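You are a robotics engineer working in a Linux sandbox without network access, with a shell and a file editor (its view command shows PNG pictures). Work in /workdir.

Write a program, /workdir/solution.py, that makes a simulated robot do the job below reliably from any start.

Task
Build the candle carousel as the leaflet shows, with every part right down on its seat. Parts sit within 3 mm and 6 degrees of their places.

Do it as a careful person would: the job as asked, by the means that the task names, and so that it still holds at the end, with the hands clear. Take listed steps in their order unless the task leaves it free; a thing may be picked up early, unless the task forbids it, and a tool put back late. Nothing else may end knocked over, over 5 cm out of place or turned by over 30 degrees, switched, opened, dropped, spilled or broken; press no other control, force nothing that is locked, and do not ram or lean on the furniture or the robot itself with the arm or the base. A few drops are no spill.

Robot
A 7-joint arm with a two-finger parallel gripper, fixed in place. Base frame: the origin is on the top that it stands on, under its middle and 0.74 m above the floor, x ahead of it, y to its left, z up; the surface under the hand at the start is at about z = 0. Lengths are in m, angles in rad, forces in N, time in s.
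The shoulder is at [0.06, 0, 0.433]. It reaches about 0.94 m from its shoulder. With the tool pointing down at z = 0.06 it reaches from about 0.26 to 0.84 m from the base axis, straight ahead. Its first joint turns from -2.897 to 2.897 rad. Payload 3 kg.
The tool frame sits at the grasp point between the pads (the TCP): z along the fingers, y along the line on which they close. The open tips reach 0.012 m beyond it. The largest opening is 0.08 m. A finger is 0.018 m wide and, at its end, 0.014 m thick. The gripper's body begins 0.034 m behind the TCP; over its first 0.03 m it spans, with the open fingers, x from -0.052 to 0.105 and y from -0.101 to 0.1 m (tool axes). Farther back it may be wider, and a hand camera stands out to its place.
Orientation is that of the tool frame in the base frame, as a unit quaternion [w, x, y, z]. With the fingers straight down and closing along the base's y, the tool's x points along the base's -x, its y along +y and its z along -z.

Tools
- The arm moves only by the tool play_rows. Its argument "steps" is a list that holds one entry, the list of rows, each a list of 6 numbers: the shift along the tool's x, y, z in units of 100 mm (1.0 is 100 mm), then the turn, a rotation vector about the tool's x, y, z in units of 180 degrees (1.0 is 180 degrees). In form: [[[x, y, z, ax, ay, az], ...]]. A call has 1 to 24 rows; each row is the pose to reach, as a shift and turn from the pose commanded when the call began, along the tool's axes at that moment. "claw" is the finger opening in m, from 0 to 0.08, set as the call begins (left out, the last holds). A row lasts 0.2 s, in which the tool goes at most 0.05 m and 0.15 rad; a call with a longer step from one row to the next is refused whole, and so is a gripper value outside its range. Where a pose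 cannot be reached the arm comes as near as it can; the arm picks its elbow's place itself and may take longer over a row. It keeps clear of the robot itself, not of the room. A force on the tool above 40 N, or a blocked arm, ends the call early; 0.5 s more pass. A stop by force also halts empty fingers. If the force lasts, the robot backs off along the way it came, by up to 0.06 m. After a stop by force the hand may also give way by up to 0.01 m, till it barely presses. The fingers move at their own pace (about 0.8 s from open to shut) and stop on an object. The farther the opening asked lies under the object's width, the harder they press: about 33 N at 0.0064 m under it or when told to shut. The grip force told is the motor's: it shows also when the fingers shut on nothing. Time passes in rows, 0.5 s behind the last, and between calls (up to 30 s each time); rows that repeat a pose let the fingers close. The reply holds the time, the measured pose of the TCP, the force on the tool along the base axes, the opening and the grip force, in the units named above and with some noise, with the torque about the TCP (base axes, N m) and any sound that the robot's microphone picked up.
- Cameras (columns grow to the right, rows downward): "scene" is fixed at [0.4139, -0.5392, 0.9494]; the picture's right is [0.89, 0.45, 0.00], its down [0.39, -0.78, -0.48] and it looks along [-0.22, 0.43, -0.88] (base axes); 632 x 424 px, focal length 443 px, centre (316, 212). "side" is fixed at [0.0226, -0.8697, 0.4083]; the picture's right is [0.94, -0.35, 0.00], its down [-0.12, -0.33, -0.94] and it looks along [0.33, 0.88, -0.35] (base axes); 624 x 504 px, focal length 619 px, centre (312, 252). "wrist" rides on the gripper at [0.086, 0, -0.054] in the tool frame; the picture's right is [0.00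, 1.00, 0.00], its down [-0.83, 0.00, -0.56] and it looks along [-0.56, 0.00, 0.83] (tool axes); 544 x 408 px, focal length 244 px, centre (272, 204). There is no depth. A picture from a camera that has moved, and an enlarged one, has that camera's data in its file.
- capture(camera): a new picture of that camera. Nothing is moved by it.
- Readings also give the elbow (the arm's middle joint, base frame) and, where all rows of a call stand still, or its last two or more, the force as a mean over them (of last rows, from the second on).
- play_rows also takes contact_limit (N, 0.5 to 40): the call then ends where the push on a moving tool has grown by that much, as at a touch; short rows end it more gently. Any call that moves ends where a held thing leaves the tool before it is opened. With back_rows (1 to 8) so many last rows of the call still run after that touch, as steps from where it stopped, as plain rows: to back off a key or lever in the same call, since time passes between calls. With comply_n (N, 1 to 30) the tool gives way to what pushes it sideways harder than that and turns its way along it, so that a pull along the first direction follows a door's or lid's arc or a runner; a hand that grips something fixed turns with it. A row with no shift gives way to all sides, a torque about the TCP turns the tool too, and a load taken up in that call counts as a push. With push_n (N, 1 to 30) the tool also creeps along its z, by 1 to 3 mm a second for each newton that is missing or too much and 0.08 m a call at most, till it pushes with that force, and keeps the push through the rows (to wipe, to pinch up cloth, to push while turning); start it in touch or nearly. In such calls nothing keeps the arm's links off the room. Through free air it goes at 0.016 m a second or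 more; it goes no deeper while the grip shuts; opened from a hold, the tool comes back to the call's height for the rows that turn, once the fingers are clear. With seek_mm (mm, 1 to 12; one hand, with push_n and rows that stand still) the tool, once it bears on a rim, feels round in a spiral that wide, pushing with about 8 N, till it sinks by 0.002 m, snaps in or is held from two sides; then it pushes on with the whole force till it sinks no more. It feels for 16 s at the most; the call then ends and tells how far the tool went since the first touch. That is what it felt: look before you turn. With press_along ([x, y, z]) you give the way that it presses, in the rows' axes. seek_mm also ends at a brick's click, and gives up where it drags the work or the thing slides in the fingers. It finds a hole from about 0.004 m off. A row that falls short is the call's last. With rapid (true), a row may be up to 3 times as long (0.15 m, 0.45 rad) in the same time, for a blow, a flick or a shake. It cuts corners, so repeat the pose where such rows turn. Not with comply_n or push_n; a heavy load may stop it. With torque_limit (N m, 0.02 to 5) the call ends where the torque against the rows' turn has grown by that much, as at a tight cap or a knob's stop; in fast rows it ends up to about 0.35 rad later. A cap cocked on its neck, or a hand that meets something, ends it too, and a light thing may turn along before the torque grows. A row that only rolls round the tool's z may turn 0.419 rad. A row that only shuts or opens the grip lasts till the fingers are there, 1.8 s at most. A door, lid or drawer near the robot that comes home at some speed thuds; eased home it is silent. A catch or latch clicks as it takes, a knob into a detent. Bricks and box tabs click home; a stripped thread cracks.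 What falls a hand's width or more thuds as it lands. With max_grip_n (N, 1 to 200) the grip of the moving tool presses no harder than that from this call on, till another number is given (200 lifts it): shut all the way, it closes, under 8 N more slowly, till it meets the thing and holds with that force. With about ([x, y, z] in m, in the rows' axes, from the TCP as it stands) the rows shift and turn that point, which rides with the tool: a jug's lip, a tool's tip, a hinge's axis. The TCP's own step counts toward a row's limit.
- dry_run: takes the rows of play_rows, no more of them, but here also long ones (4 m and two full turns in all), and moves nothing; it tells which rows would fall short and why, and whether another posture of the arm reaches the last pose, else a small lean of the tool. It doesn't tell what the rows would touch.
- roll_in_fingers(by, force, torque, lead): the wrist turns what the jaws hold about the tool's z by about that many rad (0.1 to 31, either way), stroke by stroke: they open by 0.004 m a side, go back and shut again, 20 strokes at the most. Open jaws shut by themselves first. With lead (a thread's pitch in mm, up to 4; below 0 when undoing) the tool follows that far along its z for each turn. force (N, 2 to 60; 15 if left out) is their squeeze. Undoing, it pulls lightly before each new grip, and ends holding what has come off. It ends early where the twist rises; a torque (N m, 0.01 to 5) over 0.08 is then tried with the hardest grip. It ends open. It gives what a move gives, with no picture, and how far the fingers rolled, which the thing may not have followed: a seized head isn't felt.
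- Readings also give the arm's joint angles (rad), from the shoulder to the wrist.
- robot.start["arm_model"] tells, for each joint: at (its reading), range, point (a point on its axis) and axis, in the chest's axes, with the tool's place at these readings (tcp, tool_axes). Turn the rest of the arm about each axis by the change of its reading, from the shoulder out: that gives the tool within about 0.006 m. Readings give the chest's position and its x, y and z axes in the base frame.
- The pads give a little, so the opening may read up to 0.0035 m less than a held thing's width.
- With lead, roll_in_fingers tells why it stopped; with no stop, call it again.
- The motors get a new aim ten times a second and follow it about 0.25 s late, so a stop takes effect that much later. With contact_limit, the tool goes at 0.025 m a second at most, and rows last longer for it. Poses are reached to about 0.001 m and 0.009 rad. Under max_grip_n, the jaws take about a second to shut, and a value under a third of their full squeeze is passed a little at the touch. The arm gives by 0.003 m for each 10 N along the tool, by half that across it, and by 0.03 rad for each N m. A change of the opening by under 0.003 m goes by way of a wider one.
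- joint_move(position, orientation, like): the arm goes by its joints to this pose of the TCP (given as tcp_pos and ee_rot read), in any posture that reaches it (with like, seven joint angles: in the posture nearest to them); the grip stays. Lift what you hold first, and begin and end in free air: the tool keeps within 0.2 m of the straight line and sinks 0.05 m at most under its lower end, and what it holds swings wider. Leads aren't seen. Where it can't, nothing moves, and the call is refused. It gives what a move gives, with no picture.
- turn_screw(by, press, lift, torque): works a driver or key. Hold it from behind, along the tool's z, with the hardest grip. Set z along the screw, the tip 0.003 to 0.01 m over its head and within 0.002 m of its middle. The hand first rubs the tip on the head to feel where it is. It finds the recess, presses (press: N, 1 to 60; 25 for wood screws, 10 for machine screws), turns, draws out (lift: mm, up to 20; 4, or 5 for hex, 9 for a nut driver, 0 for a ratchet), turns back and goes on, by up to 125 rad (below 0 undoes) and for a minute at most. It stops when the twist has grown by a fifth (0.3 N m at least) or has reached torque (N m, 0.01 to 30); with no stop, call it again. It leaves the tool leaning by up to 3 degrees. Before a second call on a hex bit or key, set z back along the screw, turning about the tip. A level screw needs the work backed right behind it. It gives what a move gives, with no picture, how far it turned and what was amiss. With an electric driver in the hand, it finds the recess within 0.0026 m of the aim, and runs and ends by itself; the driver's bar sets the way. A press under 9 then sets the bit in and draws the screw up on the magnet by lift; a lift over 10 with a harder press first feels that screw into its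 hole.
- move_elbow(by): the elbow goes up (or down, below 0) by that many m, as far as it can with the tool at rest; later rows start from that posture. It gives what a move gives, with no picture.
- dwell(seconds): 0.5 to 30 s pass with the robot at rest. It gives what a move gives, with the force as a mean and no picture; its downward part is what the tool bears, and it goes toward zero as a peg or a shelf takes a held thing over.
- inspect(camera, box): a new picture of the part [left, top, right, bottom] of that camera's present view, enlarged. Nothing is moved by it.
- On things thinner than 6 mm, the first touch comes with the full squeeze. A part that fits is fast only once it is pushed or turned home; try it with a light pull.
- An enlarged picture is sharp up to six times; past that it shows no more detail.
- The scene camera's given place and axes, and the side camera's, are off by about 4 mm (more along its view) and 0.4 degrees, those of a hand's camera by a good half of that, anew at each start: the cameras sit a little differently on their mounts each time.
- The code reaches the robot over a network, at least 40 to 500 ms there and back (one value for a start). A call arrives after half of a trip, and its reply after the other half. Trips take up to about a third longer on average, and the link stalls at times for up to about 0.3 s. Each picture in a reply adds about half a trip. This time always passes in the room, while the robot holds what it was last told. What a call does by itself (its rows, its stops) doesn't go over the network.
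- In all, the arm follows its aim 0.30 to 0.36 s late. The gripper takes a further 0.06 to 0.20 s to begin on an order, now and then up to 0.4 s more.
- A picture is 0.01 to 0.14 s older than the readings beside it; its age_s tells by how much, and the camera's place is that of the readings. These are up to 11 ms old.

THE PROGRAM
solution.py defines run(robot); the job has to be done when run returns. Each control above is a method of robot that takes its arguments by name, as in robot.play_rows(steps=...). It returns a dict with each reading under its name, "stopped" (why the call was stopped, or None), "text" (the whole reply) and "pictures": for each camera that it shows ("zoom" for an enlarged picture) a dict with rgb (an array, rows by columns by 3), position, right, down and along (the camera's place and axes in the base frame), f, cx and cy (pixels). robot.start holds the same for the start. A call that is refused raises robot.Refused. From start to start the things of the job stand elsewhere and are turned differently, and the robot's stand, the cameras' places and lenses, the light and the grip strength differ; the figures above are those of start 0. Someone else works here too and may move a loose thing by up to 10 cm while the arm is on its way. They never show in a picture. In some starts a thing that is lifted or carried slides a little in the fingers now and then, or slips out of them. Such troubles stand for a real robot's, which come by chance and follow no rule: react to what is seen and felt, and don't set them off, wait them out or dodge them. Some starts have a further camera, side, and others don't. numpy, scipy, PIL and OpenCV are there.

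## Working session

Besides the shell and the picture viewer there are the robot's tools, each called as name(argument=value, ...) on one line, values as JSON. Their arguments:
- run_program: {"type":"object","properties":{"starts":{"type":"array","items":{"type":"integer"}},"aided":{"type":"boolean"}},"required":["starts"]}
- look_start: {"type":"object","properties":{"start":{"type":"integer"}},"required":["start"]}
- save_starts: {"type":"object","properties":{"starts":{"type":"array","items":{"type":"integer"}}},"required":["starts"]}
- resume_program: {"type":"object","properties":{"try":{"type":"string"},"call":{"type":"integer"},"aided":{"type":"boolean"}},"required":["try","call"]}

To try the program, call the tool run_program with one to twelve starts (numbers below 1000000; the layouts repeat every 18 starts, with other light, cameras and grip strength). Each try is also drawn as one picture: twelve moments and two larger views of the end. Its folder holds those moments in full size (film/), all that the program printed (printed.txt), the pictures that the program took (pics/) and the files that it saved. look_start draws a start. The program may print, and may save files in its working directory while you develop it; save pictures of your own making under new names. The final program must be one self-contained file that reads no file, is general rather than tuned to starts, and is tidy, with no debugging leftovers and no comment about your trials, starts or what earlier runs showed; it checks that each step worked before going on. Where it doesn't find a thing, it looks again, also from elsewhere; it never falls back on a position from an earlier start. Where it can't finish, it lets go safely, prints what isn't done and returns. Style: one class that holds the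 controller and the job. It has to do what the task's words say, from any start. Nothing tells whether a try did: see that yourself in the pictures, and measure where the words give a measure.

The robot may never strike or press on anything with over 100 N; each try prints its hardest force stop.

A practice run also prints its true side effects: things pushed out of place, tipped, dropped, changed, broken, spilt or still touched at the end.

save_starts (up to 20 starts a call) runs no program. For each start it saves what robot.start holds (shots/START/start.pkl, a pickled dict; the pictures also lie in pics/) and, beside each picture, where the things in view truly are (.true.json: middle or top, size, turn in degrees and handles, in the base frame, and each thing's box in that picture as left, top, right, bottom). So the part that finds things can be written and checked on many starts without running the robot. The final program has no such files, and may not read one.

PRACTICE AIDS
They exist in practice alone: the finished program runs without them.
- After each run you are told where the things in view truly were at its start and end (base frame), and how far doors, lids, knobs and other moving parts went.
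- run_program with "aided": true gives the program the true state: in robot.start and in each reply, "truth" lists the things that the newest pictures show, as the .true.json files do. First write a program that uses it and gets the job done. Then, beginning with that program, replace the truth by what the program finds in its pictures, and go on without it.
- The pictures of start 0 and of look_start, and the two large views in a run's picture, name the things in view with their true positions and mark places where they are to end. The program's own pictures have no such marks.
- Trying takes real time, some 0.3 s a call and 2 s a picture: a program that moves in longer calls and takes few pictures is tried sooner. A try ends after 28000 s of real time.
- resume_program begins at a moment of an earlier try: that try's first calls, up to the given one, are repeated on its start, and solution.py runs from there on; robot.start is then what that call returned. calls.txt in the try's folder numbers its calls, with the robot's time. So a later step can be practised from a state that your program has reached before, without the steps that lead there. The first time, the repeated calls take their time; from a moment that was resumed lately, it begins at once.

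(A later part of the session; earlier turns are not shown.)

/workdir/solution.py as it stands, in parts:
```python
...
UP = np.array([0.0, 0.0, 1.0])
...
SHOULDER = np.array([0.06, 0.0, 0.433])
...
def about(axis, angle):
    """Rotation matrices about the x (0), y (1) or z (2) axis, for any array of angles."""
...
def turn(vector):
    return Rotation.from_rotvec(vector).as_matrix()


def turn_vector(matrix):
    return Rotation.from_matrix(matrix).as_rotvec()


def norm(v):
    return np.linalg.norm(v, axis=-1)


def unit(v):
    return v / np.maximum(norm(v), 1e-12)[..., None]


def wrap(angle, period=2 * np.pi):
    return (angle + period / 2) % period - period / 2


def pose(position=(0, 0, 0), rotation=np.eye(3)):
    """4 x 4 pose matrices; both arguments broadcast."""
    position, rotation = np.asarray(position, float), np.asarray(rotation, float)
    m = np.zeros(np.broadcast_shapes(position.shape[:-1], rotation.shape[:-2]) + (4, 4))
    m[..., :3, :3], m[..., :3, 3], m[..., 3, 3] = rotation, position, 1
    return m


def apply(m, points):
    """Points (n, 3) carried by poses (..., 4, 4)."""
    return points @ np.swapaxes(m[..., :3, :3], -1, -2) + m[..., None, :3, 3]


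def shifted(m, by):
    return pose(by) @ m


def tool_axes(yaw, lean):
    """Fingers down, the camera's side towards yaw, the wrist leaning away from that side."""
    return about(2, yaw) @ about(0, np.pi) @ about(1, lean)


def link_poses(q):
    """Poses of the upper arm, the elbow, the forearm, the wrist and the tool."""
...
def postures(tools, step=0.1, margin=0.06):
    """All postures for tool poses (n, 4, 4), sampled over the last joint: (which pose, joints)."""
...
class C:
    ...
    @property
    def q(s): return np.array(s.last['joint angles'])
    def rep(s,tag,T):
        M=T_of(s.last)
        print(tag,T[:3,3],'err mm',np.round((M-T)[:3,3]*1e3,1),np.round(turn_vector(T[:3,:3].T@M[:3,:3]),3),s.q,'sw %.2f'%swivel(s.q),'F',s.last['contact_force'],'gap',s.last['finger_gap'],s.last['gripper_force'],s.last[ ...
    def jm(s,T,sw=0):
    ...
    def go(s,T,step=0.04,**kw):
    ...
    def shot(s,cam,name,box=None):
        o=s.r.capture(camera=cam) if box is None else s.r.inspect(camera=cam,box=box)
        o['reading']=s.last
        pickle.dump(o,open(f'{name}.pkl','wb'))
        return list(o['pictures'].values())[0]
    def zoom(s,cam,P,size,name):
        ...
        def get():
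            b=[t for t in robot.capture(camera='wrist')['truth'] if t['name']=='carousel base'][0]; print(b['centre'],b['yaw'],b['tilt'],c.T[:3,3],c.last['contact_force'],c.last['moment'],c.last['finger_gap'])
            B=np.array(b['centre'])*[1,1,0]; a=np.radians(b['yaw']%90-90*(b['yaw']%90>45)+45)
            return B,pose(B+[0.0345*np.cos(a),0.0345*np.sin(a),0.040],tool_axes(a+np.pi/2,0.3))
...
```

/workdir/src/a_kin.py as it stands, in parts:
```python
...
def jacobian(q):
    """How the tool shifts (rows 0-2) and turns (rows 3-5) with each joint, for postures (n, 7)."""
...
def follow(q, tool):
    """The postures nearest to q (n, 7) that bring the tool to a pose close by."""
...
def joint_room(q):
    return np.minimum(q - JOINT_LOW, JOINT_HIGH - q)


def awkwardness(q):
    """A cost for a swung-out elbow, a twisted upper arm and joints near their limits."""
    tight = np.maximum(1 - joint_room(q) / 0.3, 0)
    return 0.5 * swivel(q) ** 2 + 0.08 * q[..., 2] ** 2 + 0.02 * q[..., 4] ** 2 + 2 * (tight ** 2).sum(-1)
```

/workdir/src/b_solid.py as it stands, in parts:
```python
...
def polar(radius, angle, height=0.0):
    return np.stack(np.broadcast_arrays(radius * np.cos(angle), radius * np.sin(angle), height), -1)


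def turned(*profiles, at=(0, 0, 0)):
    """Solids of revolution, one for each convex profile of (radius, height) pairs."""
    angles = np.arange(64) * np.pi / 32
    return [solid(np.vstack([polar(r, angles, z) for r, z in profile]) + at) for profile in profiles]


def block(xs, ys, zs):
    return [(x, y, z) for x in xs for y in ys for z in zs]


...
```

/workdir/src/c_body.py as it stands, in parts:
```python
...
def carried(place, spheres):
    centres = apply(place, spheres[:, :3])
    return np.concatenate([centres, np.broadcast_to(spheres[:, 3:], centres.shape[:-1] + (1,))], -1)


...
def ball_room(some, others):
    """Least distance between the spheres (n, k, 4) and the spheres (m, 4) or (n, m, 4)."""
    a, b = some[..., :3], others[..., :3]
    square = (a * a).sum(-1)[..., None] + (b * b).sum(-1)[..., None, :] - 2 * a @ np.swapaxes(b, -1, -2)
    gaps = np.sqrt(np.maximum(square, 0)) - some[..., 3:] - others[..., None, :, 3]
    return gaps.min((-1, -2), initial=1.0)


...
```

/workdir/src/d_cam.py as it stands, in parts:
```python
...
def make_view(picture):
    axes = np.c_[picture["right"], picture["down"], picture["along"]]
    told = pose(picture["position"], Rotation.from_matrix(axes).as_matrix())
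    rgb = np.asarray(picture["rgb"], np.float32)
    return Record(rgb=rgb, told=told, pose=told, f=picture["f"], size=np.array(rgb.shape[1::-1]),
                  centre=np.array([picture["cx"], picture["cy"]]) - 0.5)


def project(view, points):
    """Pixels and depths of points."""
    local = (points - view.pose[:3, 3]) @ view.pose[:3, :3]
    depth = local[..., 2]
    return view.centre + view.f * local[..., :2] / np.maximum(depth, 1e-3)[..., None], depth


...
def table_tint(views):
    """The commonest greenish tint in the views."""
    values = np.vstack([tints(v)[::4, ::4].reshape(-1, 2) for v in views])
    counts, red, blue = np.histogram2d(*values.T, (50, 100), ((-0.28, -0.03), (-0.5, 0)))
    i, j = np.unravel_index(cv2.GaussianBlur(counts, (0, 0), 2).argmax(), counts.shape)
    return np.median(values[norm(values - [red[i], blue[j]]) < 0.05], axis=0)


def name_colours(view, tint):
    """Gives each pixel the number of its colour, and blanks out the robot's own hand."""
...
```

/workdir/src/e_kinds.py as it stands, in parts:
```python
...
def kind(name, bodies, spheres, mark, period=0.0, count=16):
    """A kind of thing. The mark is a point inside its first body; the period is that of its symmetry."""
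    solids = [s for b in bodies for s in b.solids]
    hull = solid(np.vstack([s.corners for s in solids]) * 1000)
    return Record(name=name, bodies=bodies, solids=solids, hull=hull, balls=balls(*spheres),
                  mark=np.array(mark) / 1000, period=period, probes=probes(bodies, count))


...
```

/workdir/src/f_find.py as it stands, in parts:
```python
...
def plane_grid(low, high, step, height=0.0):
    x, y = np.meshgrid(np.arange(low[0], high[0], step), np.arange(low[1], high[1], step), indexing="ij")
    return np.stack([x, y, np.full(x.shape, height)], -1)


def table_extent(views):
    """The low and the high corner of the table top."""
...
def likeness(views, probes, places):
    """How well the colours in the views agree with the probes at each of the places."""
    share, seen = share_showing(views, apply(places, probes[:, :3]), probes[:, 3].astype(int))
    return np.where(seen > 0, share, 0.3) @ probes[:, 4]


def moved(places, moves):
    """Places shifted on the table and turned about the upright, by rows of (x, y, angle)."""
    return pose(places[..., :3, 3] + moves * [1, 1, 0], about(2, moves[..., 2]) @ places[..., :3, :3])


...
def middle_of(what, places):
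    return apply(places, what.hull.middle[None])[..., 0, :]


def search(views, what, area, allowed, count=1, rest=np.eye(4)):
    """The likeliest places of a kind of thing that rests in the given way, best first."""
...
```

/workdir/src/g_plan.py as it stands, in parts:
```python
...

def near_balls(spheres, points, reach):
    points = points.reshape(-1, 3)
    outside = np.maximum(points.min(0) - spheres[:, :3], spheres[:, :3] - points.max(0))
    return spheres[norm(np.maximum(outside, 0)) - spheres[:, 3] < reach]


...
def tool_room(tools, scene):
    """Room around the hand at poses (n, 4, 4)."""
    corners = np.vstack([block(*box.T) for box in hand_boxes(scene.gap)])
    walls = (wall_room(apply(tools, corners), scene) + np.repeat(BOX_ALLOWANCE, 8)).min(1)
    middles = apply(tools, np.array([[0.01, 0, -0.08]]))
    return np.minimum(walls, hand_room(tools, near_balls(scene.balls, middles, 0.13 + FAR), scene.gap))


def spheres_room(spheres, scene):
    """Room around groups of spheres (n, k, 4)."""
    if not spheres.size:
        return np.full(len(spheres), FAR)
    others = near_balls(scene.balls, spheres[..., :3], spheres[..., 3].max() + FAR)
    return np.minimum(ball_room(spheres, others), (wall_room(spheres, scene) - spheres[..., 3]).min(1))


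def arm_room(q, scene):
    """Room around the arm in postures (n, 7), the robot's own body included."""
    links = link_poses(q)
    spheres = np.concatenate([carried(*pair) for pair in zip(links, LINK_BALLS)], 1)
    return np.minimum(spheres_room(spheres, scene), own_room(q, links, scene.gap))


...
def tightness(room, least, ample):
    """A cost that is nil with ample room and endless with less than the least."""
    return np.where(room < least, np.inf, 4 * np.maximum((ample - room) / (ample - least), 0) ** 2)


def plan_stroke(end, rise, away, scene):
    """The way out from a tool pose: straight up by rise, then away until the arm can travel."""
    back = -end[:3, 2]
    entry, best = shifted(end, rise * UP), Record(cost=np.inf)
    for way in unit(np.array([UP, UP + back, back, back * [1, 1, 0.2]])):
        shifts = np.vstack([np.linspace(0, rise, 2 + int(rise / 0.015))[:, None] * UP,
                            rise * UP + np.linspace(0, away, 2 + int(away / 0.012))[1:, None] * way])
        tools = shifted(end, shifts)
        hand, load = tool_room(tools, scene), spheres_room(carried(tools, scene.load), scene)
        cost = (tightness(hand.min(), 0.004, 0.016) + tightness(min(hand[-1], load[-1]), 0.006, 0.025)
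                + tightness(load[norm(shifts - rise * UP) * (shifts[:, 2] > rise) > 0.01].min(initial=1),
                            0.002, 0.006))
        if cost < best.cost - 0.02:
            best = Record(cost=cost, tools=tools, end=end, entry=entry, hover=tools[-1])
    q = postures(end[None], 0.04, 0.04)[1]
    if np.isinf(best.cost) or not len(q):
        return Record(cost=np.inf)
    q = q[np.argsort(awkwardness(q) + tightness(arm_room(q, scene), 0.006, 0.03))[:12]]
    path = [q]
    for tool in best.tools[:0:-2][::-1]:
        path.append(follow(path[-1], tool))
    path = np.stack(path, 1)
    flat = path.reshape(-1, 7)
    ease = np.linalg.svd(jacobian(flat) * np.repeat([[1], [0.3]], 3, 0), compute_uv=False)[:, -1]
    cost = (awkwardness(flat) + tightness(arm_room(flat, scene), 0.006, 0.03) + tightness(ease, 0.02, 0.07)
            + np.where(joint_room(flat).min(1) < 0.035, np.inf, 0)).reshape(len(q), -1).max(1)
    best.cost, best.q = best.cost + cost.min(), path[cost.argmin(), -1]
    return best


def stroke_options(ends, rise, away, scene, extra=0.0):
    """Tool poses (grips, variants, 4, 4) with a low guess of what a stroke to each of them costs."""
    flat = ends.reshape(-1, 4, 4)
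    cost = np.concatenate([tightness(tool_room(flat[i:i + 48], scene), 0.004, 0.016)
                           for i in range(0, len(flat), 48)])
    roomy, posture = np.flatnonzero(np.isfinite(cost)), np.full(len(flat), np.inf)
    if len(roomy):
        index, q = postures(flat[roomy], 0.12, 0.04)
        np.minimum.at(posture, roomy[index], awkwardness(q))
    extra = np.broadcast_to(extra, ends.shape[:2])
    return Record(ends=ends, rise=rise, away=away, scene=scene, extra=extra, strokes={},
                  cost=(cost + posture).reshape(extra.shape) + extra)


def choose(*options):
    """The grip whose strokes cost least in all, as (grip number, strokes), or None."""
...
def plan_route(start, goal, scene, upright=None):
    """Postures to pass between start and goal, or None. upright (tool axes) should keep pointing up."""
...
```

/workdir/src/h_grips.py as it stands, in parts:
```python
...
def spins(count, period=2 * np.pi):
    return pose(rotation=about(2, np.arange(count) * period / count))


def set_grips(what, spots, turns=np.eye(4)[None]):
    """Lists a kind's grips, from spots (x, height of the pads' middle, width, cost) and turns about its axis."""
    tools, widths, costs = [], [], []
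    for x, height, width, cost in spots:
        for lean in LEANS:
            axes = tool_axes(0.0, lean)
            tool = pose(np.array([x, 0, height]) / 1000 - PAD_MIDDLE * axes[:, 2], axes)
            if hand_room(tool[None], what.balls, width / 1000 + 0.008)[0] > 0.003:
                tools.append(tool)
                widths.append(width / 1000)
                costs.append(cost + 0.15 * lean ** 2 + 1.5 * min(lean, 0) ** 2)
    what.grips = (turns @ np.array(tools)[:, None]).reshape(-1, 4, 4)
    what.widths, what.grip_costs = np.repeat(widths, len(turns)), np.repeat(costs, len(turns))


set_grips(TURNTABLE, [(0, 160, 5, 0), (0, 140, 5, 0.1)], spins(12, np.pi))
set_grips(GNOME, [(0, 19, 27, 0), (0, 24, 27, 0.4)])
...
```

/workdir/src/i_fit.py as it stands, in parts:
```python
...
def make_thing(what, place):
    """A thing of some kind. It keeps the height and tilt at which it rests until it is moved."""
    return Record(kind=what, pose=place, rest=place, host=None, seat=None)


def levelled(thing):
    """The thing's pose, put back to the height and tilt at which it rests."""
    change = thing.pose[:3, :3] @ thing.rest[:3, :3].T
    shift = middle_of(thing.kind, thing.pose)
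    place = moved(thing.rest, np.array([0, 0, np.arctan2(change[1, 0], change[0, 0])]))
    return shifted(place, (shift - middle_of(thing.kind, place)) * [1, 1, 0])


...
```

View /workdir/v/a.png

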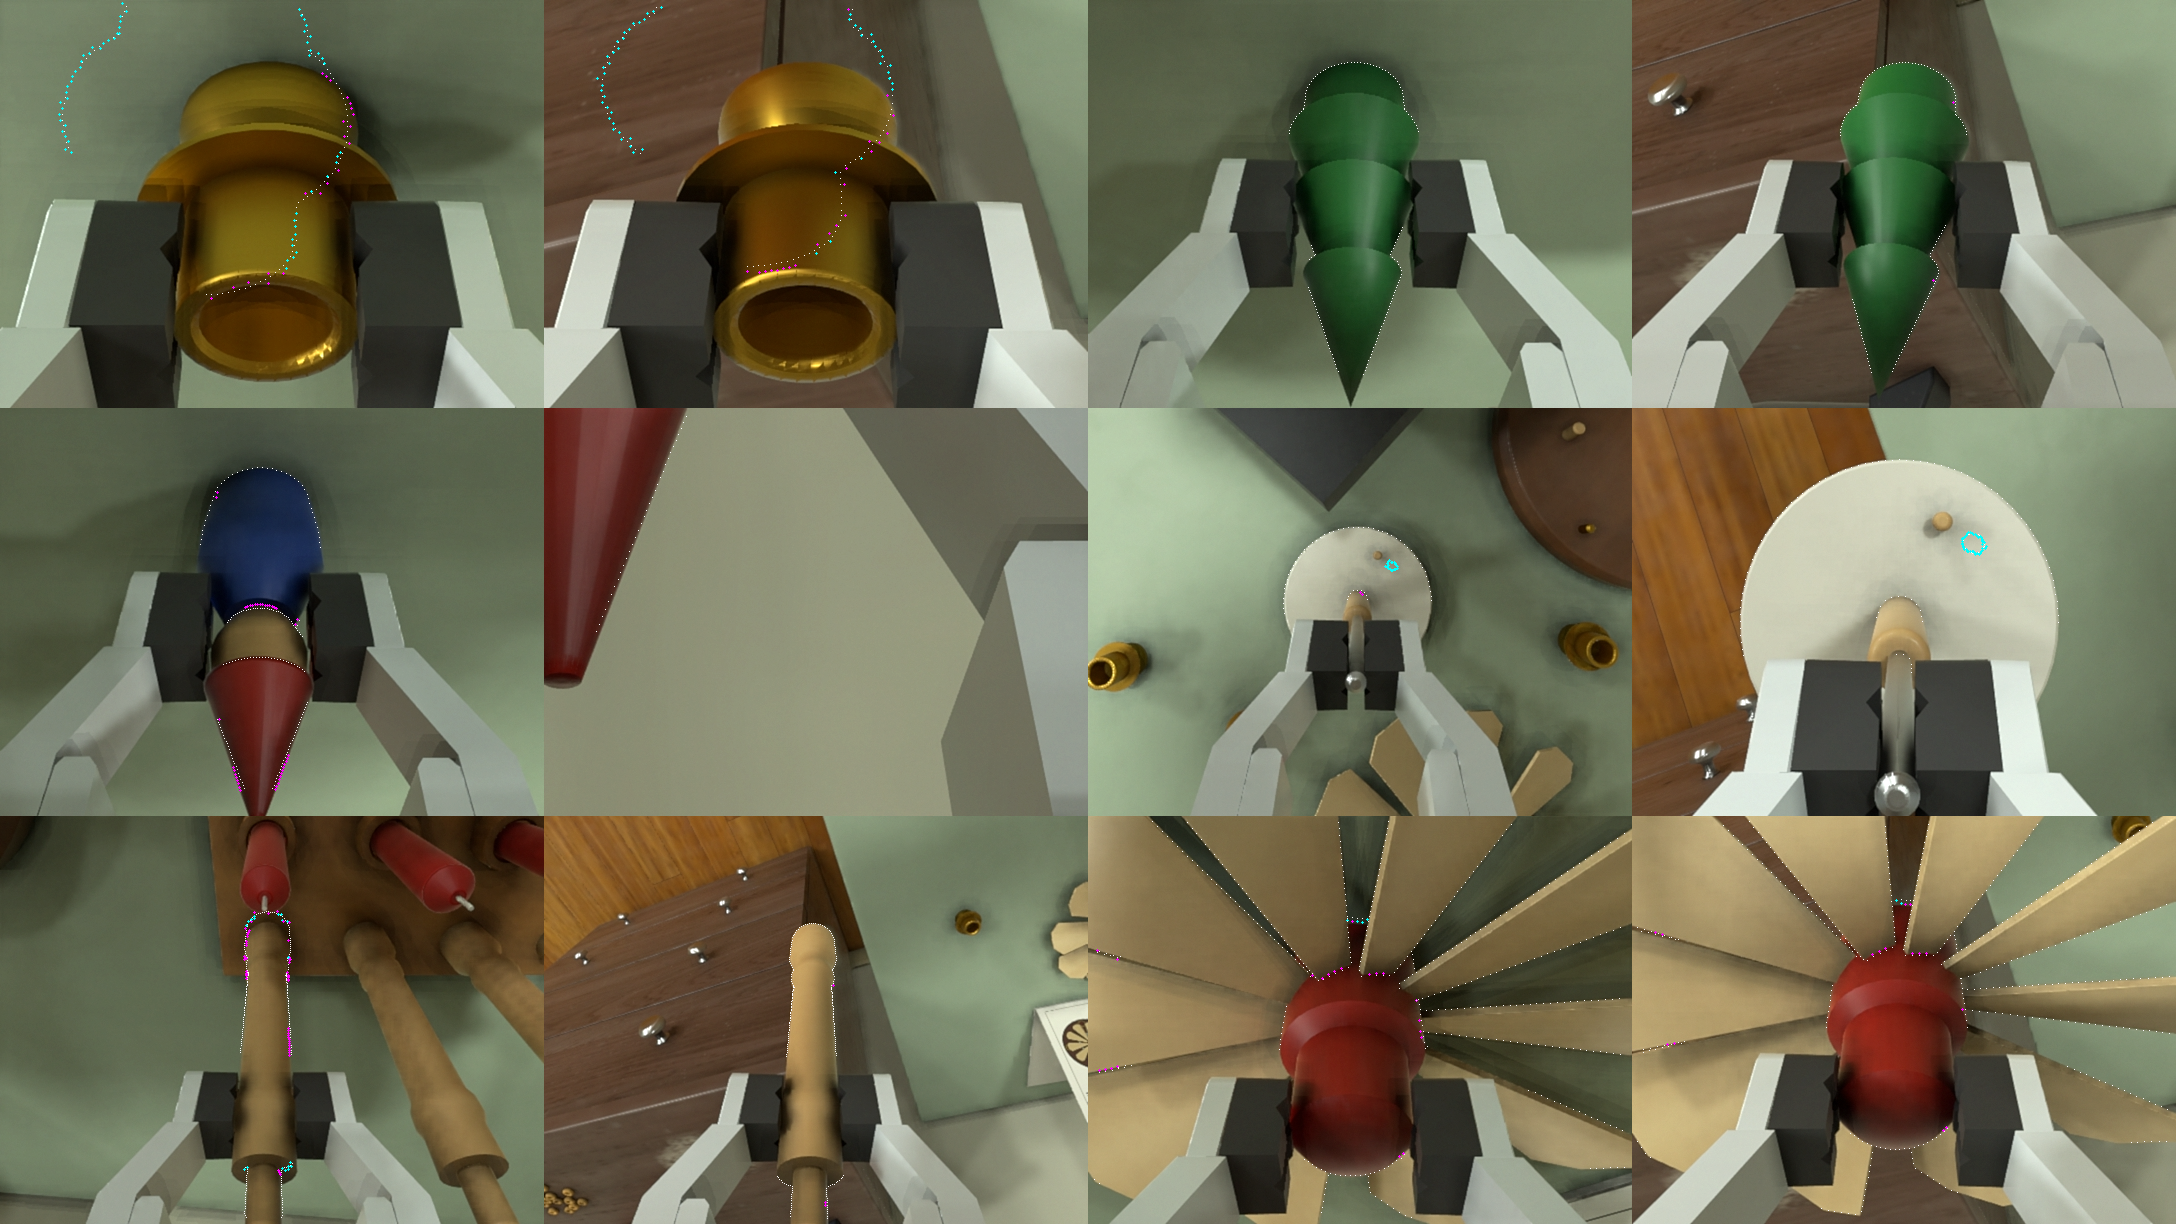

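```bash
cd /workdir && python - <<'E'
s=open('src/g_plan.py').read()
a=s.index("def plan_stroke"); b=s.index("def stroke_options")
s=s[:a]+'''def plan_postures(tools, scene):
    """The cost of leading the tool through the poses, and the best posture for the last of them."""
    q = postures(tools[:1], 0.04, 0.04)[1]
    if not len(q):
        return np.inf, None
    path = [q[np.argsort(awkwardness(q) + tightness(arm_room(q, scene), *ARM_ROOM))[:12]]]
    for tool in tools[:0:-2][::-1]:
        path.append(follow(path[-1], tool))
    q = np.concatenate(path)
    ease = np.linalg.svd(jacobian(q) * np.repeat([[1], [0.3]], 3, 0), compute_uv=False)[:, -1]
    cost = (awkwardness(q) + tightness(arm_room(q, scene), *ARM_ROOM) + tightness(ease, 0.02, 0.07)
            + np.where(joint_room(q).min(1) < 0.035, np.inf, 0)).reshape(len(path), -1).max(0)
    return cost.min(), path[-1][cost.argmin()]


def plan_stroke(end, rise, away, scene):
    """The way out from a tool pose: straight up by rise, then away until the arm can travel."""
    back, best = -end[:3, 2], Record(cost=np.inf)
    lift = np.linspace(0, rise, 2 + int(rise / 0.015))[:, None] * UP
    for way in unit(np.array([UP, UP + back, back, back * [1, 1, 0.2]])):
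        leave = rise * UP + np.linspace(0, away, 2 + int(away / 0.012))[1:, None] * way
        tools = shifted(end, np.vstack([lift, leave]))
        hand, load = tool_room(tools, scene), spheres_room(carried(tools[len(lift):], scene.load), scene)
        cost = (tightness(hand.min(), *HAND_ROOM) + tightness(load.min(), 0.001, 0.005)
                + tightness(min(hand[-1], load[-1]), 0.006, 0.025))
        if cost < best.cost - 0.02:
            best = Record(cost=cost, end=end, rise=rise, out=leave[-1])
            path = tools
    if np.isfinite(best.cost):
        cost, best.q = plan_postures(path, scene)
        best.cost += cost
    return best


'''+s[b:]
s=s.replace("scene), 0.004, 0.016)","scene), *HAND_ROOM)").replace('''
def near_balls''','''
HAND_ROOM = (0.004, 0.016)
ARM_ROOM = (0.006, 0.03)


def near_balls''')
s+='''

def legs(a, b):
    """Cuts a straight way in joint space into legs on which the tool goes nearly straight."""
    track = link_poses(np.linspace(a, b, 9))[4][:, :3, 3]
    sag = min(track[0, 2], track[-1, 2]) - track[:, 2].min()
    if sag < 0.03 and norm(track - np.linspace(track[0], track[-1], 9)).max() < 0.1:
        return [b]
    return legs(a, (a + b) / 2) + legs((a + b) / 2, b)


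def between(a, b, count):
    """Poses from a to b, evenly shifted and turned."""
    part = np.linspace(0, 1, count)[:, None]
    return pose(a[:3, 3] + part * (b - a)[:3, 3], a[:3, :3] @ turn(part * turn_vector(a[:3, :3].T @ b[:3, :3])))
'''
open('src/g_plan.py','w').write(s)
s=open('src/h_grips.py').read()
s=s.replace("for x, height, width, cost in spots","for *middle, width, cost in spots").replace("np.array([x, 0, height])","np.array(middle)").replace("(x, height of the pads' middle","(x, y, z of the pads' middle")
s=s[:s.index("set_grips(TURN")]+'''set_grips(BASE, [(0, side * 34.5, 39, 75, 0) for side in (1, -1)], spins(8)[1::2])
set_grips(TURNTABLE, [(0, 0, 160, 5, 0), (0, 0, 140, 5, 0.1)], spins(12, np.pi))
set_grips(GNOME, [(0, 0, 19, 27, 0), (0, 0, 24, 27, 0.4)])
set_grips(TREE, [(0, 0, 16, 29, 0.2), (0, 0, 31, 24, 0)])
set_grips(PILLAR, [(0, 0, 82, 16, 0), (0, 0, 101, 18.6, 0.2)])
set_grips(CROSS, [(x, 0, z, 22, (-36 - x) / 30 + (z - 11) / 7) for x in (-36, -50, -64) for z in (11, 13)])
set_grips(CUP, [(0, 0, 29, 20, 0)])
set_grips(CANDLE, [(0, 0, 52, 14, 0), (0, 0, 40, 14, 0), (0, 0, 30, 14, 0.1)])
set_grips(FAN, [(0, 0, 46, 24, 0)], spins(2, np.pi / 5))


def symmetries(what):
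    """The turns about its axis that leave a kind of thing looking the same."""
    return spins(round(2 * np.pi / what.period) if what.period else 24)


def at_mm(position, yaw=0.0):
    return pose(np.asarray(position) / 1000, about(2, yaw))


def seats(what, host, positions, depth, yaw=0.0):
    """Where parts of a kind sit on their host, and how far (mm) they slide down onto it."""
    return [Record(kind=what, host=host, local=at_mm(p, yaw), depth=depth / 1000, part=None) for p in positions]


def leaflet_steps():
    return [seats(TURNTABLE, BASE, [(0, 0, 26)], 13),
            seats(GNOME, TURNTABLE, FIGURE_PEGS[:1], 10) + seats(TREE, TURNTABLE, FIGURE_PEGS[1:], 10),
            seats(PILLAR, BASE, WOODEN_PEGS, 14),
            seats(CROSS, BASE, [(0, 0, 139)], 62, np.pi / 4),
            seats(CUP, BASE, BRASS_PINS, 10),
            seats(CANDLE, BASE, BRASS_PINS + [0, 0, 16], 14),
            seats(FAN, TURNTABLE, [(0, 0, 145)], 30)]
'''
open('src/h_grips.py','w').write(s)
E
cat > src/j_robot.py <<'E'


# ---------------------------------------------------------------- the job

ON_TABLE = np.array([0.01, 0.01, 0.001, 0.004, 0.004, 0.2])
IN_HAND = np.array([0.002, 0.001, 0.002, 0.04, 0.05, 0.04])
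WIDE_SEARCH = (0.006, 0.002, 0.0006)
NARROW_SEARCH = (0.002, 0.0006)


def apart(a, b):
    return norm((a - b)[..., :3, 3])


def yaw_of(place):
    return np.arctan2(place[..., 1, 0], place[..., 0, 0])


def tool_of(reading):
    return pose(reading["tcp_pos"], Rotation.from_quat(np.roll(reading["ee_rot"], -1)).as_matrix())


class CarouselBuilder:
    """Drives the robot, keeps track of the things on the table, and builds the carousel."""

    def __init__(self, robot):
        self.robot = robot
        self.note(robot.start)
        self.camera = make_view(robot.start["pictures"]["wrist"])
        self.mount = np.linalg.inv(self.tool) @ self.camera.told
        self.camera_fix = np.eye(4)
        self.tint = None
        self.extent = np.array([[-2.0, -2.0], [2.0, 2.0]])
        self.things = []
        self.held = self.hold = None
        self.steps = leaflet_steps()

    # ------------------------------------------------------------ moving

    def note(self, reply):
        """Takes the readings from a reply; tells whether the move ran to its end."""
        self.reading, self.tool = reply, tool_of(reply)
        self.q, self.gap = np.array(reply["joint angles"]), reply["finger_gap"]
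        return not reply["stopped"]

    def play(self, tools, **options):
        """Leads the tool through poses, counted from where it is now."""
        moves = np.linalg.inv(self.tool) @ tools
        rows = np.c_[moves[:, :3, 3] * 10, turn_vector(moves[:, :3, :3]) / np.pi]
        return self.note(self.robot.play_rows(steps=[rows.tolist()], **options))

    def slide(self, *targets, step=0.012, **options):
        """Moves the tool along straight lines."""
        tools = [self.tool]
        for target in targets:
            angle = norm(turn_vector(tools[-1][:3, :3].T @ target[:3, :3]))
            count = int(max(apart(tools[-1], target) / step, angle / 0.07)) + 1
            tools += list(between(tools[-1], target, 1 + min(count, 24 // len(targets)))[1:])
        return self.play(np.array(tools[1:]), **options)

    def set_fingers(self, opening, **options):
        self.play(self.tool[None], claw=float(np.clip(opening, 0, 0.08)), **options)

    def scene(self, gap=None, without=(), also=()):
        spheres = [carried(t.pose, t.kind.balls) for t in self.others(*without) + list(also)]
        load = carried(self.hold, self.held.kind.balls) if self.held else np.zeros((0, 4))
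        return Record(balls=np.vstack([PEDESTAL_BALLS, *spheres]), extent=self.extent, load=load,
                      gap=min(self.gap if gap is None else gap, 0.08))

    def travel(self, goal):
        """Takes the arm through free air to a posture."""
        upright = self.hold[:3, 2] if self.held else None
        route = plan_route(self.q, goal, self.scene(), upright)
        if route is None and self.held:
            route = plan_route(self.q, goal, self.scene())
        if route is None:
            raise RuntimeError("the arm finds no free way")
        for q in [q for a, b in zip([self.q] + route, route) for q in legs(a, b)]:
            tool = link_poses(q)[4]
            orientation = np.roll(Rotation.from_matrix(tool[:3, :3]).as_quat(), 1)
            if not self.note(self.robot.joint_move(position=tool[:3, 3].tolist(),
                                                   orientation=orientation.tolist(), like=q.tolist())):
                raise RuntimeError(f"the arm was stopped on its way ({self.reading['stopped']})")

    # ------------------------------------------------------------ looking

    def one(self, what):
        return next(t for t in self.things if t.kind is what)

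    def others(self, *left_out):
        return [t for t in self.things if t is not self.held and all(t is not o for o in left_out)]

    def picture(self, points=None):
        """A view from the hand's camera, enlarged around the points if there are any."""
        if points is None:
            view = make_view(self.robot.capture(camera="wrist")["pictures"]["wrist"])
        else:
            self.camera.pose, size = self.tool @ self.mount @ self.camera_fix, self.camera.size
            pixels = np.clip(project(self.camera, points)[0], 0, size)
            box = size * np.clip(((np.ptp(pixels, axis=0) + 16) / size).max(), 1 / 6, 0.98)
            corner = np.clip((pixels.min(0) + pixels.max(0) - box) / 2, 0, size - box)
            reply = self.robot.inspect(camera="wrist", box=np.r_[corner, corner + box].tolist())
            view = make_view(reply["pictures"]["zoom"])
        view.pose, view.gap = view.told @ self.camera_fix, self.gap
        view.tool = self.tool = view.told @ np.linalg.inv(self.mount)
        if self.tint is not None:
            name_colours(view, self.tint)
        if self.held:
            self.held.pose = self.tool @ self.hold
        return view

    def close_up(self, thing):
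        place = self.tool @ self.hold if thing is self.held else thing.pose
        return self.picture(apply(place, thing.kind.hull.corners))

    def hiding(self, thing):
        return [t for t in self.things if t is not thing]

    def survey(self):
        """Views of the whole table from high above it."""
        views = []
        for radius, lean, angles in ((0.36, 0.4, (15, 90, 60, 30, 0, -30, -60, -90)), (0.5, 0.2, (-50, 20, 55))):
            for angle in np.radians(angles):
                tool = pose(SHOULDER * [1, 1, 0] + polar(radius, angle, 0.42), tool_axes(angle + np.pi, lean))
                cost, q = plan_postures(tool[None], self.scene())
                if np.isfinite(cost):
                    self.travel(q)
                    views.append(self.picture())
        return views

    def look_from(self, point, distance, yaw, lean):
        """A view of a point, with the tool turned as nearly as wished."""
        yaws, leans, ranges = np.array(block(np.arange(-8, 8) * np.pi / 8, np.arange(-0.5, 1.01, 0.25),
                                             distance * np.array([1, 1.3]))).T
        axes = tool_axes(yaw + yaws, leans)
        sight = unit(self.mount[:3, 2] - 0.15 * self.mount[:3, 1])
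        tools = pose(point - axes @ self.mount[:3, 3] - ranges[:, None] * (axes @ sight), axes)
        extra = 2 * yaws ** 2 + 4 * (leans - lean) ** 2 + ranges / distance
        extra += tightness(tool_room(tools, self.scene()), 0.02, FAR)
        chosen = choose(stroke_options(tools[None], 0, 0, self.scene(), extra))
        if chosen is None:
            raise RuntimeError("there is no place to look from")
        self.travel(chosen[1][0].q)
        return self.picture()

    def vacant(self, points, thing=None):
        """Which points of the table no other thing is known to stand on."""
        free = norm(points[:, :2]) > 0.125
        for other in self.others(thing):
            if other.kind is LEAFLET:
                local = apply(np.linalg.inv(other.pose), points)
                free &= (local[:, 0] < 0) | (abs(local[:, 1]) > 0.2)
            else:
                spheres = carried(other.pose, other.kind.balls) * [1, 1, 0, 1]
                free &= ball_room(np.c_[points * [1, 1, 0], np.full(len(points), 0.005)][:, None], spheres) > 0
        return free

    def take_stock(self):
        """Finds the table, the leaflet and all the parts."""
        self.slide(shifted(self.tool, UP * max(0.42 - self.tool[2, 3], 0)), step=0.04, claw=0.08)
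        views = self.survey()
        self.tint = table_tint(views)
        for view in views:
            name_colours(view, self.tint)
        self.extent = table_extent(views)
        for what in (LEAFLET, BASE, FULL_RACK, FAN, TURNTABLE, CROSS, GNOME, TREE, CUP, CUP, CUP, CUP):
            found = search(views, what, self.extent, self.vacant)
            if not found or found[0].score < 0.4:
                raise RuntimeError(f"the {what.name} was not found")
            self.things.append(make_thing(RACK if what is FULL_RACK else what, found[0].pose))
        rack = self.one(RACK)
        for seat in seats(PILLAR, RACK, RACK_PEGS, 12) + seats(CANDLE, RACK, RACK_SOCKETS, 10):
            self.things.append(make_thing(seat.kind, rack.pose @ seat.local))
            self.things[-1].host, self.things[-1].seat = rack, seat
        self.calibrate(views)
        for thing in self.things:
            if thing.host is None and thing.kind is not LEAFLET:
                self.refine(thing, views, spin=True)

    def calibrate(self, views):
        """Finds how the camera really sits on the hand, from views of the base from all sides."""
        base = self.one(BASE)
        inward = np.arctan2(*(SHOULDER - base.pose[:3, 3])[1::-1])
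        near = [self.look_from(middle_of(BASE, base.pose), 0.22, inward + yaw, lean)
                for yaw, lean in ((0, 0.9), (-1.5, 0.5), (np.pi, 0), (1.5, 0.5))]
        if not self.refine(base, near + views, spin=True, least=0.1):
            raise RuntimeError("the base is not where it was seen")
        result = fit(near + views, BASE, base.pose, self.hiding(base), ON_TABLE, (0.006,) + WIDE_SEARCH,
                     camera_play=np.repeat([0.003, 0.006], 3))
        self.camera_fix = result.camera
        self.put(base, result.pose)

    def put(self, thing, place):
        """Records a thing's new place; what sits on it goes along."""
        for rider in self.things:
            if rider.host is thing:
                self.put(rider, place @ np.linalg.inv(thing.pose) @ rider.pose)
        thing.pose = place

    def refine(self, thing, views, reaches=WIDE_SEARCH, spin=False, least=0.55):
        """Corrects the place of a resting thing from its outline; tells whether it was seen there."""
        what, others = thing.kind, self.hiding(thing)
        round_upright = not what.period and abs(thing.rest[2, 2]) > 0.99
        play = ON_TABLE * [1, 1, 1, 1, 1, 1e-4 if round_upright else 1]
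        result = fit(views, what, levelled(thing), others, play, reaches)
        if spin and what in (BASE, TURNTABLE):
            tries = result.pose @ pose(rotation=about(2, np.linspace(-0.5, 0.5, 121) * what.period))
            result = fit(views, what, tries[likeness(views, what.probes, tries).argmax()], others, play, reaches)
        seen = result.found > least and result.visible > 25
        if seen:
            self.put(thing, result.pose)
        self.last_fit = result
        return seen

    def locate(self, thing, views):
        """Finds a resting thing in the views, at its place or, if it has been moved, around it."""
        if self.refine(thing, views, NARROW_SEARCH if thing.host else WIDE_SEARCH):
            return True
        if thing.host:
            return False
        before = thing.pose
        area = np.clip(middle_of(thing.kind, before)[:2] + [[-0.14], [0.14]], *self.extent)
        for found in search(views, thing.kind, area, lambda p: self.vacant(p, thing), rest=levelled(thing)):
            alike = found.pose @ symmetries(thing.kind)
            self.put(thing, alike[np.einsum("nij,ij->n", alike[:, :3, :3], before[:3, :3]).argmax()])
            if found.score > 0.3 and self.refine(thing, views, spin=True):
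                return True
        self.put(thing, before)
        return False

    def check_hold(self, views):
        """Measures how the held part sits in the fingers."""
        result = fit(views, self.held.kind, self.tool @ self.hold, self.others(), IN_HAND, WIDE_SEARCH, self.tool)
        self.last_fit = result
        if result.found < 0.5:
            raise RuntimeError(f"the {self.held.kind.name} is not seen in the fingers")
        self.held.pose, self.hold = result.pose, np.linalg.inv(self.tool) @ result.pose

    # ------------------------------------------------------------ picking and placing

    def reach_for(self, thing, stroke, opening):
        """Brings the open fingers round a thing."""
        planned = thing.pose
        self.set_fingers(opening)
        self.travel(stroke.q)
        views = [self.picture()]
        if thing.host:
            self.locate(thing.host, views)
        views.append(self.close_up(thing))
        if not self.locate(thing, views):
            raise RuntimeError(f"the {thing.kind.name} is not seen")
        if apart(thing.pose, planned) > 0.008:
            raise RuntimeError(f"the {thing.kind.name} has been moved")
        grip = np.linalg.inv(planned) @ stroke.end
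        end = thing.pose @ grip
        if not self.slide(shifted(end, stroke.out), shifted(end, stroke.rise * UP), end, contact_limit=5):
            self.back_out(stroke)
            raise RuntimeError(f"the hand touched something on its way to the {thing.kind.name}")
        view = self.picture()
        if not self.refine(thing, [view], NARROW_SEARCH, least=0.4):
            self.back_out(stroke)
            raise RuntimeError(f"the {thing.kind.name} is not between the fingers")

    def back_out(self, stroke):
        return self.slide(shifted(self.tool, stroke.rise * UP), shifted(self.tool, stroke.out), step=0.008)

    def pick(self, thing, stroke, width):
        self.reach_for(thing, stroke, width + 0.014)
        self.set_fingers(width - 0.008)
        if abs(self.gap - width + 0.001) > 0.003:
            self.set_fingers(width + 0.014)
            self.back_out(stroke)
            raise RuntimeError(f"the fingers did not get the {thing.kind.name}")
        self.refine(thing, [self.close_up(thing)], NARROW_SEARCH)
        self.held, self.hold = thing, np.linalg.inv(self.tool) @ thing.pose
        thing.host = thing.seat = None
        self.back_out(stroke)

    def seat_pose(self, seat):
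        return self.one(seat.host).pose @ seat.local if seat.host else seat.local

    def aligned(self, seat):
        """The tool pose at which the held part sits on the seat, with the least turn from the present one."""
        what, now, goal = self.held.kind, self.tool @ self.hold, self.seat_pose(seat)
        offset = yaw_of(np.linalg.inv(goal) @ now)
        if what.period and seat.host:
            offset -= wrap(offset, what.period)
        return goal @ pose(rotation=about(2, offset)) @ np.linalg.inv(self.hold)

    def sight(self, seat):
        """Looks at the held part and at what it is to sit on."""
        views = [self.picture(), self.close_up(self.held)]
        self.check_hold(views)
        if seat.host and not self.locate(self.one(seat.host), views):
            print("host not seen")

    def place(self, seat, stroke):
        """Sets the held part right down on a seat, and lets go."""
        part = self.held
        self.travel(stroke.q)
        self.sight(seat)
        for attempt in range(4):
            self.slide(shifted(self.aligned(seat), stroke.rise * UP), contact_limit=5)
            self.sight(seat)
            end = self.aligned(seat)
            self.slide(shifted(end, (stroke.rise - 0.001) * UP), shifted(end, -0.004 * UP), step=0.003,
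                       contact_limit=6)
            short = self.tool[2, 3] - end[2, 3]
            print("   short %.1f" % (short * 1000), self.reading["contact_force"])
            if short < 0.003 or part.kind is FAN:
                break
        self.set_fingers(self.gap + 0.009)
        self.held, seat.part, part.seat = None, part, seat
        part.host = self.one(seat.host) if seat.host else None
        part.pose = end @ self.hold
        part.rest = pose(self.seat_pose(seat)[:3, 3])
        self.back_out(stroke)

    def transfer(self, part, seat):
        """Picks a part up and sets it on a seat."""
        what, widest = part.kind, part.kind.widths.max()
        grips = symmetries(what) @ what.grips[:, None]
        lift = (part.seat.depth if part.seat else 0.01) + 0.008
        rise, away = seat.depth + 0.005, 0.02 if seat.depth > 0.02 else 0.045
        chosen = choose(
            stroke_options(part.pose @ grips, lift, 0.04, self.scene(widest + 0.014, [part]), what.grip_costs[:, None]),
            stroke_options(self.seat_pose(seat) @ grips, rise, away, self.scene(widest + 0.009, [part])))
        if chosen is None:
            raise RuntimeError(f"no grip brings the {what.name} to its place")
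        grip, (take, _) = chosen
        self.pick(part, take, what.widths[grip])
        ends = self.seat_pose(seat) @ symmetries(what) @ np.linalg.inv(self.hold)
        chosen = choose(stroke_options(ends[None], rise, away, self.scene(self.gap + 0.009)))
        if chosen is None:
            raise RuntimeError(f"the {what.name} cannot be set down as it is held")
        self.place(seat, chosen[1][0])

    # ------------------------------------------------------------ making room

    def site_cost(self, site, staying):
        """How hard it would be to fit the cups and candles with the base at a site."""
        standing = [make_thing(BASE, site)] + [make_thing(s.kind, site @ s.local)
                                               for step in self.steps[:4] for s in step if s.host is BASE]
        scene = self.scene(0.029, self.others(*staying), standing)
        total = 0.0
        for seat in self.steps[4]:
            ends = site @ seat.local @ symmetries(CUP) @ CUP.grips[:, None]
            chosen = choose(stroke_options(ends, 0.015, 0.045, scene, CUP.grip_costs[:, None]))
            if chosen is None:
                return np.inf
            total += chosen[1][0].cost + CUP.grip_costs[chosen[0]]
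        return total

    def in_the_way(self, site, things):
        """The things that the base would brush on its way to a site."""
        track = between(self.one(BASE).pose, site, 12)[:, None, :2, 3]
        hit = []
        for thing in things:
            spheres = carried(thing.pose, thing.kind.balls)
            room = (norm(spheres[:, :2] - track) - spheres[:, 3]).min(1) - 0.113
            if room.min() < min(0.014, room[0] - 0.001):
                hit.append(thing)
        return hit

    def choose_site(self):
        """A place and turn for the base at which the arm gets at all its pins."""
        base = self.one(BASE)
        small = [t for t in self.things if t.kind in (CUP, GNOME, TREE)]
        bulky, staying = self.others(base, *small), [t for t in self.things if t.kind in (LEAFLET, RACK, CANDLE, FAN)]
        middle = base.pose[:2, 3]
        spots = plane_grid(middle - 0.2, middle + 0.21, 0.02).reshape(-1, 3)
        spots = np.array([p for p in spots if not self.in_the_way(pose(p), bulky)])
        outward = (spots - SHOULDER)[:, :2]
        room = ball_room(np.c_[spots, np.full(len(spots), 0.113)][:, None],
                         np.vstack([carried(t.pose, t.kind.balls) for t in staying]))
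        effort = 2 * norm(spots[:, :2] - middle) + [0.4 * len(self.in_the_way(pose(p), small)) for p in spots]
        guess = effort + 40 * np.maximum(0.33 - norm(outward), 0) + 40 * np.maximum(0.04 - room, 0)
        best = Record(cost=np.inf, site=base.pose)
        for rank, i in enumerate(np.argsort(guess)[:30]):
            if best.cost < 0.25 * rank + 1:
                break
            for offset in (0, -0.25, 0.25):
                site = pose(spots[i], about(2, np.arctan2(*outward[i, ::-1]) + np.pi / 4 + offset))
                cost = effort[i] + self.site_cost(site, staying)
                if cost < best.cost:
                    best = Record(cost=cost, site=site)
        print("site", best.site[:3, 3], yaw_of(best.site), best.cost, rank)
        return best.site

    def free_spot(self, thing, avoid=()):
        """A seat on the open table, within easy reach and near a thing."""
        spots = plane_grid(self.extent[0] + 0.1, self.extent[1] - 0.15, 0.02).reshape(-1, 3)
        spots = spots[(abs(norm((spots - SHOULDER)[:, :2]) - 0.43) < 0.13) & self.vacant(spots, thing)]
        size = norm(thing.kind.hull.corners[:, :2]).max()
        room = ball_room(np.c_[spots, np.full(len(spots), size)][:, None], self.scene(None, [thing], avoid).balls)
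        cost = tightness(room, 0.01, 0.1) + 2 * norm(spots - thing.pose[:3, 3])
        return Record(kind=thing.kind, host=None, local=pose(spots[cost.argmin()]), depth=0.002, part=None)

    def drag_base(self, site):
        """Takes the base by its axle and one peg, and slides it towards a site."""
        base = self.one(BASE)
        start, scene = levelled(base), self.scene(0.08, [base])
        move = np.r_[(site - start)[:2, 3], wrap(yaw_of(site) - yaw_of(start), BASE.period)]
        rise, best = np.linspace(0.06, 0, 4)[:, None] * UP, Record(cost=np.inf)
        for share in (1, 0.5, 0.25):
            track = moved(start, np.linspace(share, 0, 12)[:, None] * move)
            for grip, grip_cost in zip(BASE.grips, BASE.grip_costs + 4 * (1 - share)):
                tools = np.vstack([shifted(track[0] @ grip, rise), track @ grip, shifted(start @ grip, rise[::-1])])
                cost = grip_cost + tightness(tool_room(tools, scene).min(), *HAND_ROOM)
                if cost < best.cost:
                    arm_cost, q = plan_postures(tools, scene)
                    if cost + arm_cost < best.cost:
                        best = Record(cost=cost + arm_cost, q=q, end=start @ grip, rise=0.02, out=rise[0], share=share)
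        if np.isinf(best.cost):
            raise RuntimeError("the base cannot be reached")
        self.reach_for(base, best, 0.08)
        self.set_fingers(0.064)
        if self.gap > 0.07:
            grip = np.linalg.inv(base.pose) @ self.tool
            self.play(moved(base.pose, np.linspace(0, best.share, 25)[1:, None] * move) @ grip)
            self.put(base, self.tool @ np.linalg.inv(grip))
        self.set_fingers(0.08)
        self.back_out(best)
        self.locate(base, [self.picture()])

    def set_base(self):
        """Brings the base to where the rest can be built on it."""
        base, site = self.one(BASE), self.choose_site()
        for attempt in range(8):
            try:
                for thing in self.in_the_way(site, [t for t in self.things if t.kind in (CUP, GNOME, TREE)]):
                    self.transfer(thing, self.free_spot(thing, [make_thing(BASE, site)]))
                if apart(base.pose, site) < 0.008 and abs(wrap(yaw_of(site) - yaw_of(base.pose), BASE.period)) < 0.08:
                    return
                self.drag_base(site)
            except RuntimeError as error:
                print(error)
                if self.held:
                    raise

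    def build(self):
        self.take_stock()
        self.set_base()
        for step in self.steps:
            for seat in step:
                for attempt in range(3):
                    loose = [t for t in self.things if t.kind is seat.kind and not (t.seat and t.seat.host in (BASE, TURNTABLE))]
                    try:
                        self.transfer(min(loose, key=lambda t: apart(t.pose, self.one(BASE).pose)), seat)
                        break
                    except RuntimeError as error:
                        print(error)
                        if self.held:
                            raise


def run(robot):
    CarouselBuilder(robot).build()
E
cat > devhook.py <<'E'


import pickle, time, traceback, builtins
np.set_printoptions(precision=3, suppress=True, linewidth=220)
_log = open("log.txt", "w")
def log(*a): builtins.print(*a, file=_log, flush=True)
def print(*a): log("##", *a)
def mm(v): return "(" + " ".join("%.1f" % (x * 1000) for x in v) + ")"
KINDS = {k.name: k for k in (BASE, RACK, TURNTABLE, FAN, CROSS, GNOME, TREE, CUP, LEAFLET, PILLAR, CANDLE)}

class Spy:
    def __init__(s, r): s.r = r; s.start = r.start; s.Refused = r.Refused; s.n = 0; s.truth = []; s.t = 0
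    def __getattr__(s, name):
        def call(**kw):
            s.n += 1; t0 = time.time()
            try: o = getattr(s.r, name)(**kw)
            except s.r.Refused as e: log("   REFUSED", s.n, name, e); raise
            s.t += time.time() - t0
            if o.get("pictures"): s.truth = o.get("truth", [])
            extra = [l for l in o["text"].split("\n") if "short" in l]
            if extra or (o["stopped"] and "contact" not in o["stopped"][:40]): log("   !!", s.n, name, o["stopped"], extra)
            return o
        return call

class Dev(CarouselBuilder):
    def err(s, t):
        T = [x for x in s.robot.truth if t.kind.name in x["name"] and (t.kind is CUP) == ("cup" in x["name"])]
        if not T: return ""
        m = middle_of(t.kind, t.pose); x = min(T, key=lambda x: norm(m - x["centre"]))
        return "err" + mm(m - x["centre"]) + (" tilt %s" % x["tilt"] if x["tilt"] else "") + (" dyaw %.1f" % np.degrees(wrap(yaw_of(t.pose) - np.radians(x["yaw"]), t.kind.period)) if t.kind.period else "")
    def picture(s, points=None):
        v = super().picture(points); v.n = s.robot.n
        d = {k: x for k, x in vars(v).items() if k not in ("colours",)}; d["rgb"] = v.rgb.astype(np.uint8)
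        d.update(things=[(t.kind.name, t.pose) for t in s.things], held=[t is s.held for t in s.things], tint=s.tint, truth=s.robot.truth, q=s.q, extent=s.extent)
        pickle.dump(d, open("v%04d.pkl" % s.robot.n, "wb"))
        return v
    def refine(s, t, views, *a, **k):
        b = t.pose; ok = super().refine(t, views, *a, **k); r = s.last_fit
        log("   %d see %s %s %.2f/%d d%s z%.1f doubt%s %s" % (s.robot.n, t.kind.name, "" if ok else "FAIL", r.found, r.visible, mm((r.pose - b)[:3, 3]), r.pose[2, 3] * 1e3, mm(r.doubt[:3]), s.err(t)))
        return ok
    def check_hold(s, views):
        b = s.tool @ s.hold; t = s.held
        try: return super().check_hold(views)
        finally:
            r = s.last_fit
            log("   %d hold %.2f/%d d%s rot%s doubt%s %s" % (s.robot.n, r.found, r.visible, mm((r.pose - b)[:3, 3]), mm(turn_vector(r.pose[:3, :3] @ b[:3, :3].T)), mm(r.doubt[:3]), s.err(t)))
    def calibrate(s, views):
        super().calibrate(views); log("camera", mm(s.camera_fix[:3, 3]), mm(turn_vector(s.camera_fix[:3, :3])))
    def st(s, st): return "cost %.1f lean %.0f yaw %.0f out%s q%s" % (st.cost, np.degrees(np.arctan2(st.end[2, 0], -st.end[2, 2])), np.degrees(np.arctan2(st.end[0, 1], -st.end[1, 1])), mm(st.out), st.q.round(1))
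    def reach_for(s, t, st, *a):
        log("%d t=%.0f REACH %s at %s %s" % (s.robot.n, s.reading["time_s"], t.kind.name, mm(t.pose[:3, 3]), s.st(st))); return super().reach_for(t, st, *a)
    def place(s, seat, st):
        log("%d PLACE %s gap %.1f holdy %.1f %s" % (s.robot.n, seat.kind.name, s.gap * 1e3, s.hold[1, 3] * 1e3, s.st(st))); t = s.held; r = super().place(seat, st)
        s.picture(); log("   after", s.err(t), [x["foot_top_z"] for x in s.robot.truth if t.kind.name in x["name"] and norm(np.array(x["centre"][:2]) - t.pose[:2, 3]) < 0.02]); return r

def run(robot):
    t0 = time.time(); spy = Spy(robot)
    try: Dev(spy).build()
    except Exception: log(traceback.format_exc()); builtins.print(traceback.format_exc()[-500:])
    builtins.print("real %.0f s, in calls %.0f s" % (time.time() - t0, spy.t))
E
cat > mk.sh <<'E'
#!/bin/bash
cd /workdir; cat src/[a-y]_*.py > final.py; cat final.py devhook.py $1 > solution.py; python -c "import final"
E
chmod +x mk.sh; ./mk.sh; grep -n "in (BASE\|in (CUP\|in (LEAF" src/*.py | wc -l
```

```text
6
```

run_program(starts=[0], aided=true)

```text
start 0: the program ran to its end; ended at 266 s after 194 calls; force stops 0; side effects: cc pillar1 is still touched; picture: runs/013_start0/film.png
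truly, at the start (base frame, m): carousel base middle [0.275, 0.07, 0.02], turned -90.0 degrees; turntable middle [0.195, -0.159, 0.088], turned -72.0 degrees; fir tree middle [0.217, 0.506, 0.031], turned 87.0 degrees; gnome middle [0.048, 0.363, 0.032], turned 142.0 degrees; turned pillar middle [0.346, 0.429, 0.077], turned -81.0 degrees; candle cup middle [0.199, -0.271, 0.015], turned -32.0 degrees; thin candle middle [0.294, 0.42, 0.048], turned -81.0 degrees; turned pillar middle [0.354, 0.379, 0.077], turned -81.0 degrees; candle cup middle [0.288, -0.438, 0.015], turned -4.0 degrees; thin candle middle [0.303, 0.371, 0.048], turned -81.0 degrees; turned pillar middle [0.362, 0.33, 0.077], turned -81.0 degrees; candle cup middle [0.103, -0.3, 0.015], turned -90.0 degrees; thin candle middle [0.311, 0.321, 0.048], turned -81.0 degrees; turned pillar middle [0.37, 0.281, 0.077], turned -81.0 degrees; candle cup middle [0.33, -0.079, 0.015], turned -110.0 degrees; thin candle middle [0.319, 0.272, 0.048], turned -81.0 degrees
truly, at the end (base frame, m): carousel base middle [0.344, 0.088, 0.02], turned -122.0 degrees; turntable middle [0.36, 0.118, 0.113], turned 33.0 degrees; fir tree middle [0.435, -0.003, 0.022], turned 157.0 degrees; gnome middle [0.278, 0.153, 0.035], turned 18.0 degrees; turned pillar middle [0.346, 0.428, 0.077], turned -81.0 degrees; candle cup middle [0.199, -0.271, 0.015], turned -32.0 degrees; thin candle middle [0.294, 0.42, 0.048], turned -81.0 degrees; turned pillar middle [0.354, 0.379, 0.136], turned -81.0 degrees; candle cup middle [0.288, -0.438, 0.015], turned -4.0 degrees; thin candle middle [0.303, 0.371, 0.048], turned -81.0 degrees; turned pillar middle [0.364, 0.233, 0.027], turned -166.0 degrees; candle cup middle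 [0.103, -0.3, 0.015], turned -90.0 degrees; thin candle middle [0.311, 0.321, 0.048], turned -81.0 degrees; turned pillar middle [0.422, 0.092, 0.088], turned -28.0 degrees; candle cup middle [0.33, -0.079, 0.015], turned -110.0 degrees; thin candle middle [0.316, 0.274, 0.048], turned -81.0 degrees
.robot.n, seat.kind.name, s.gap * 1e3, s.hold[1, 3] * 1e3, s.st(st))); t = s.held; r = super().place(seat, st)
                                                                                                                                        ~~~~~~~~~~~~~^^^^^^^^^^
  File "solution.py", line 1285, in place
    self.travel(stroke.q)
    ~~~~~~~~~~~^^^^^^^^^^
  File "solution.py", line 1062, in travel
    raise RuntimeError("the arm finds no free way")
RuntimeError: the arm finds no free way

real 232 s, in calls 192 s
```

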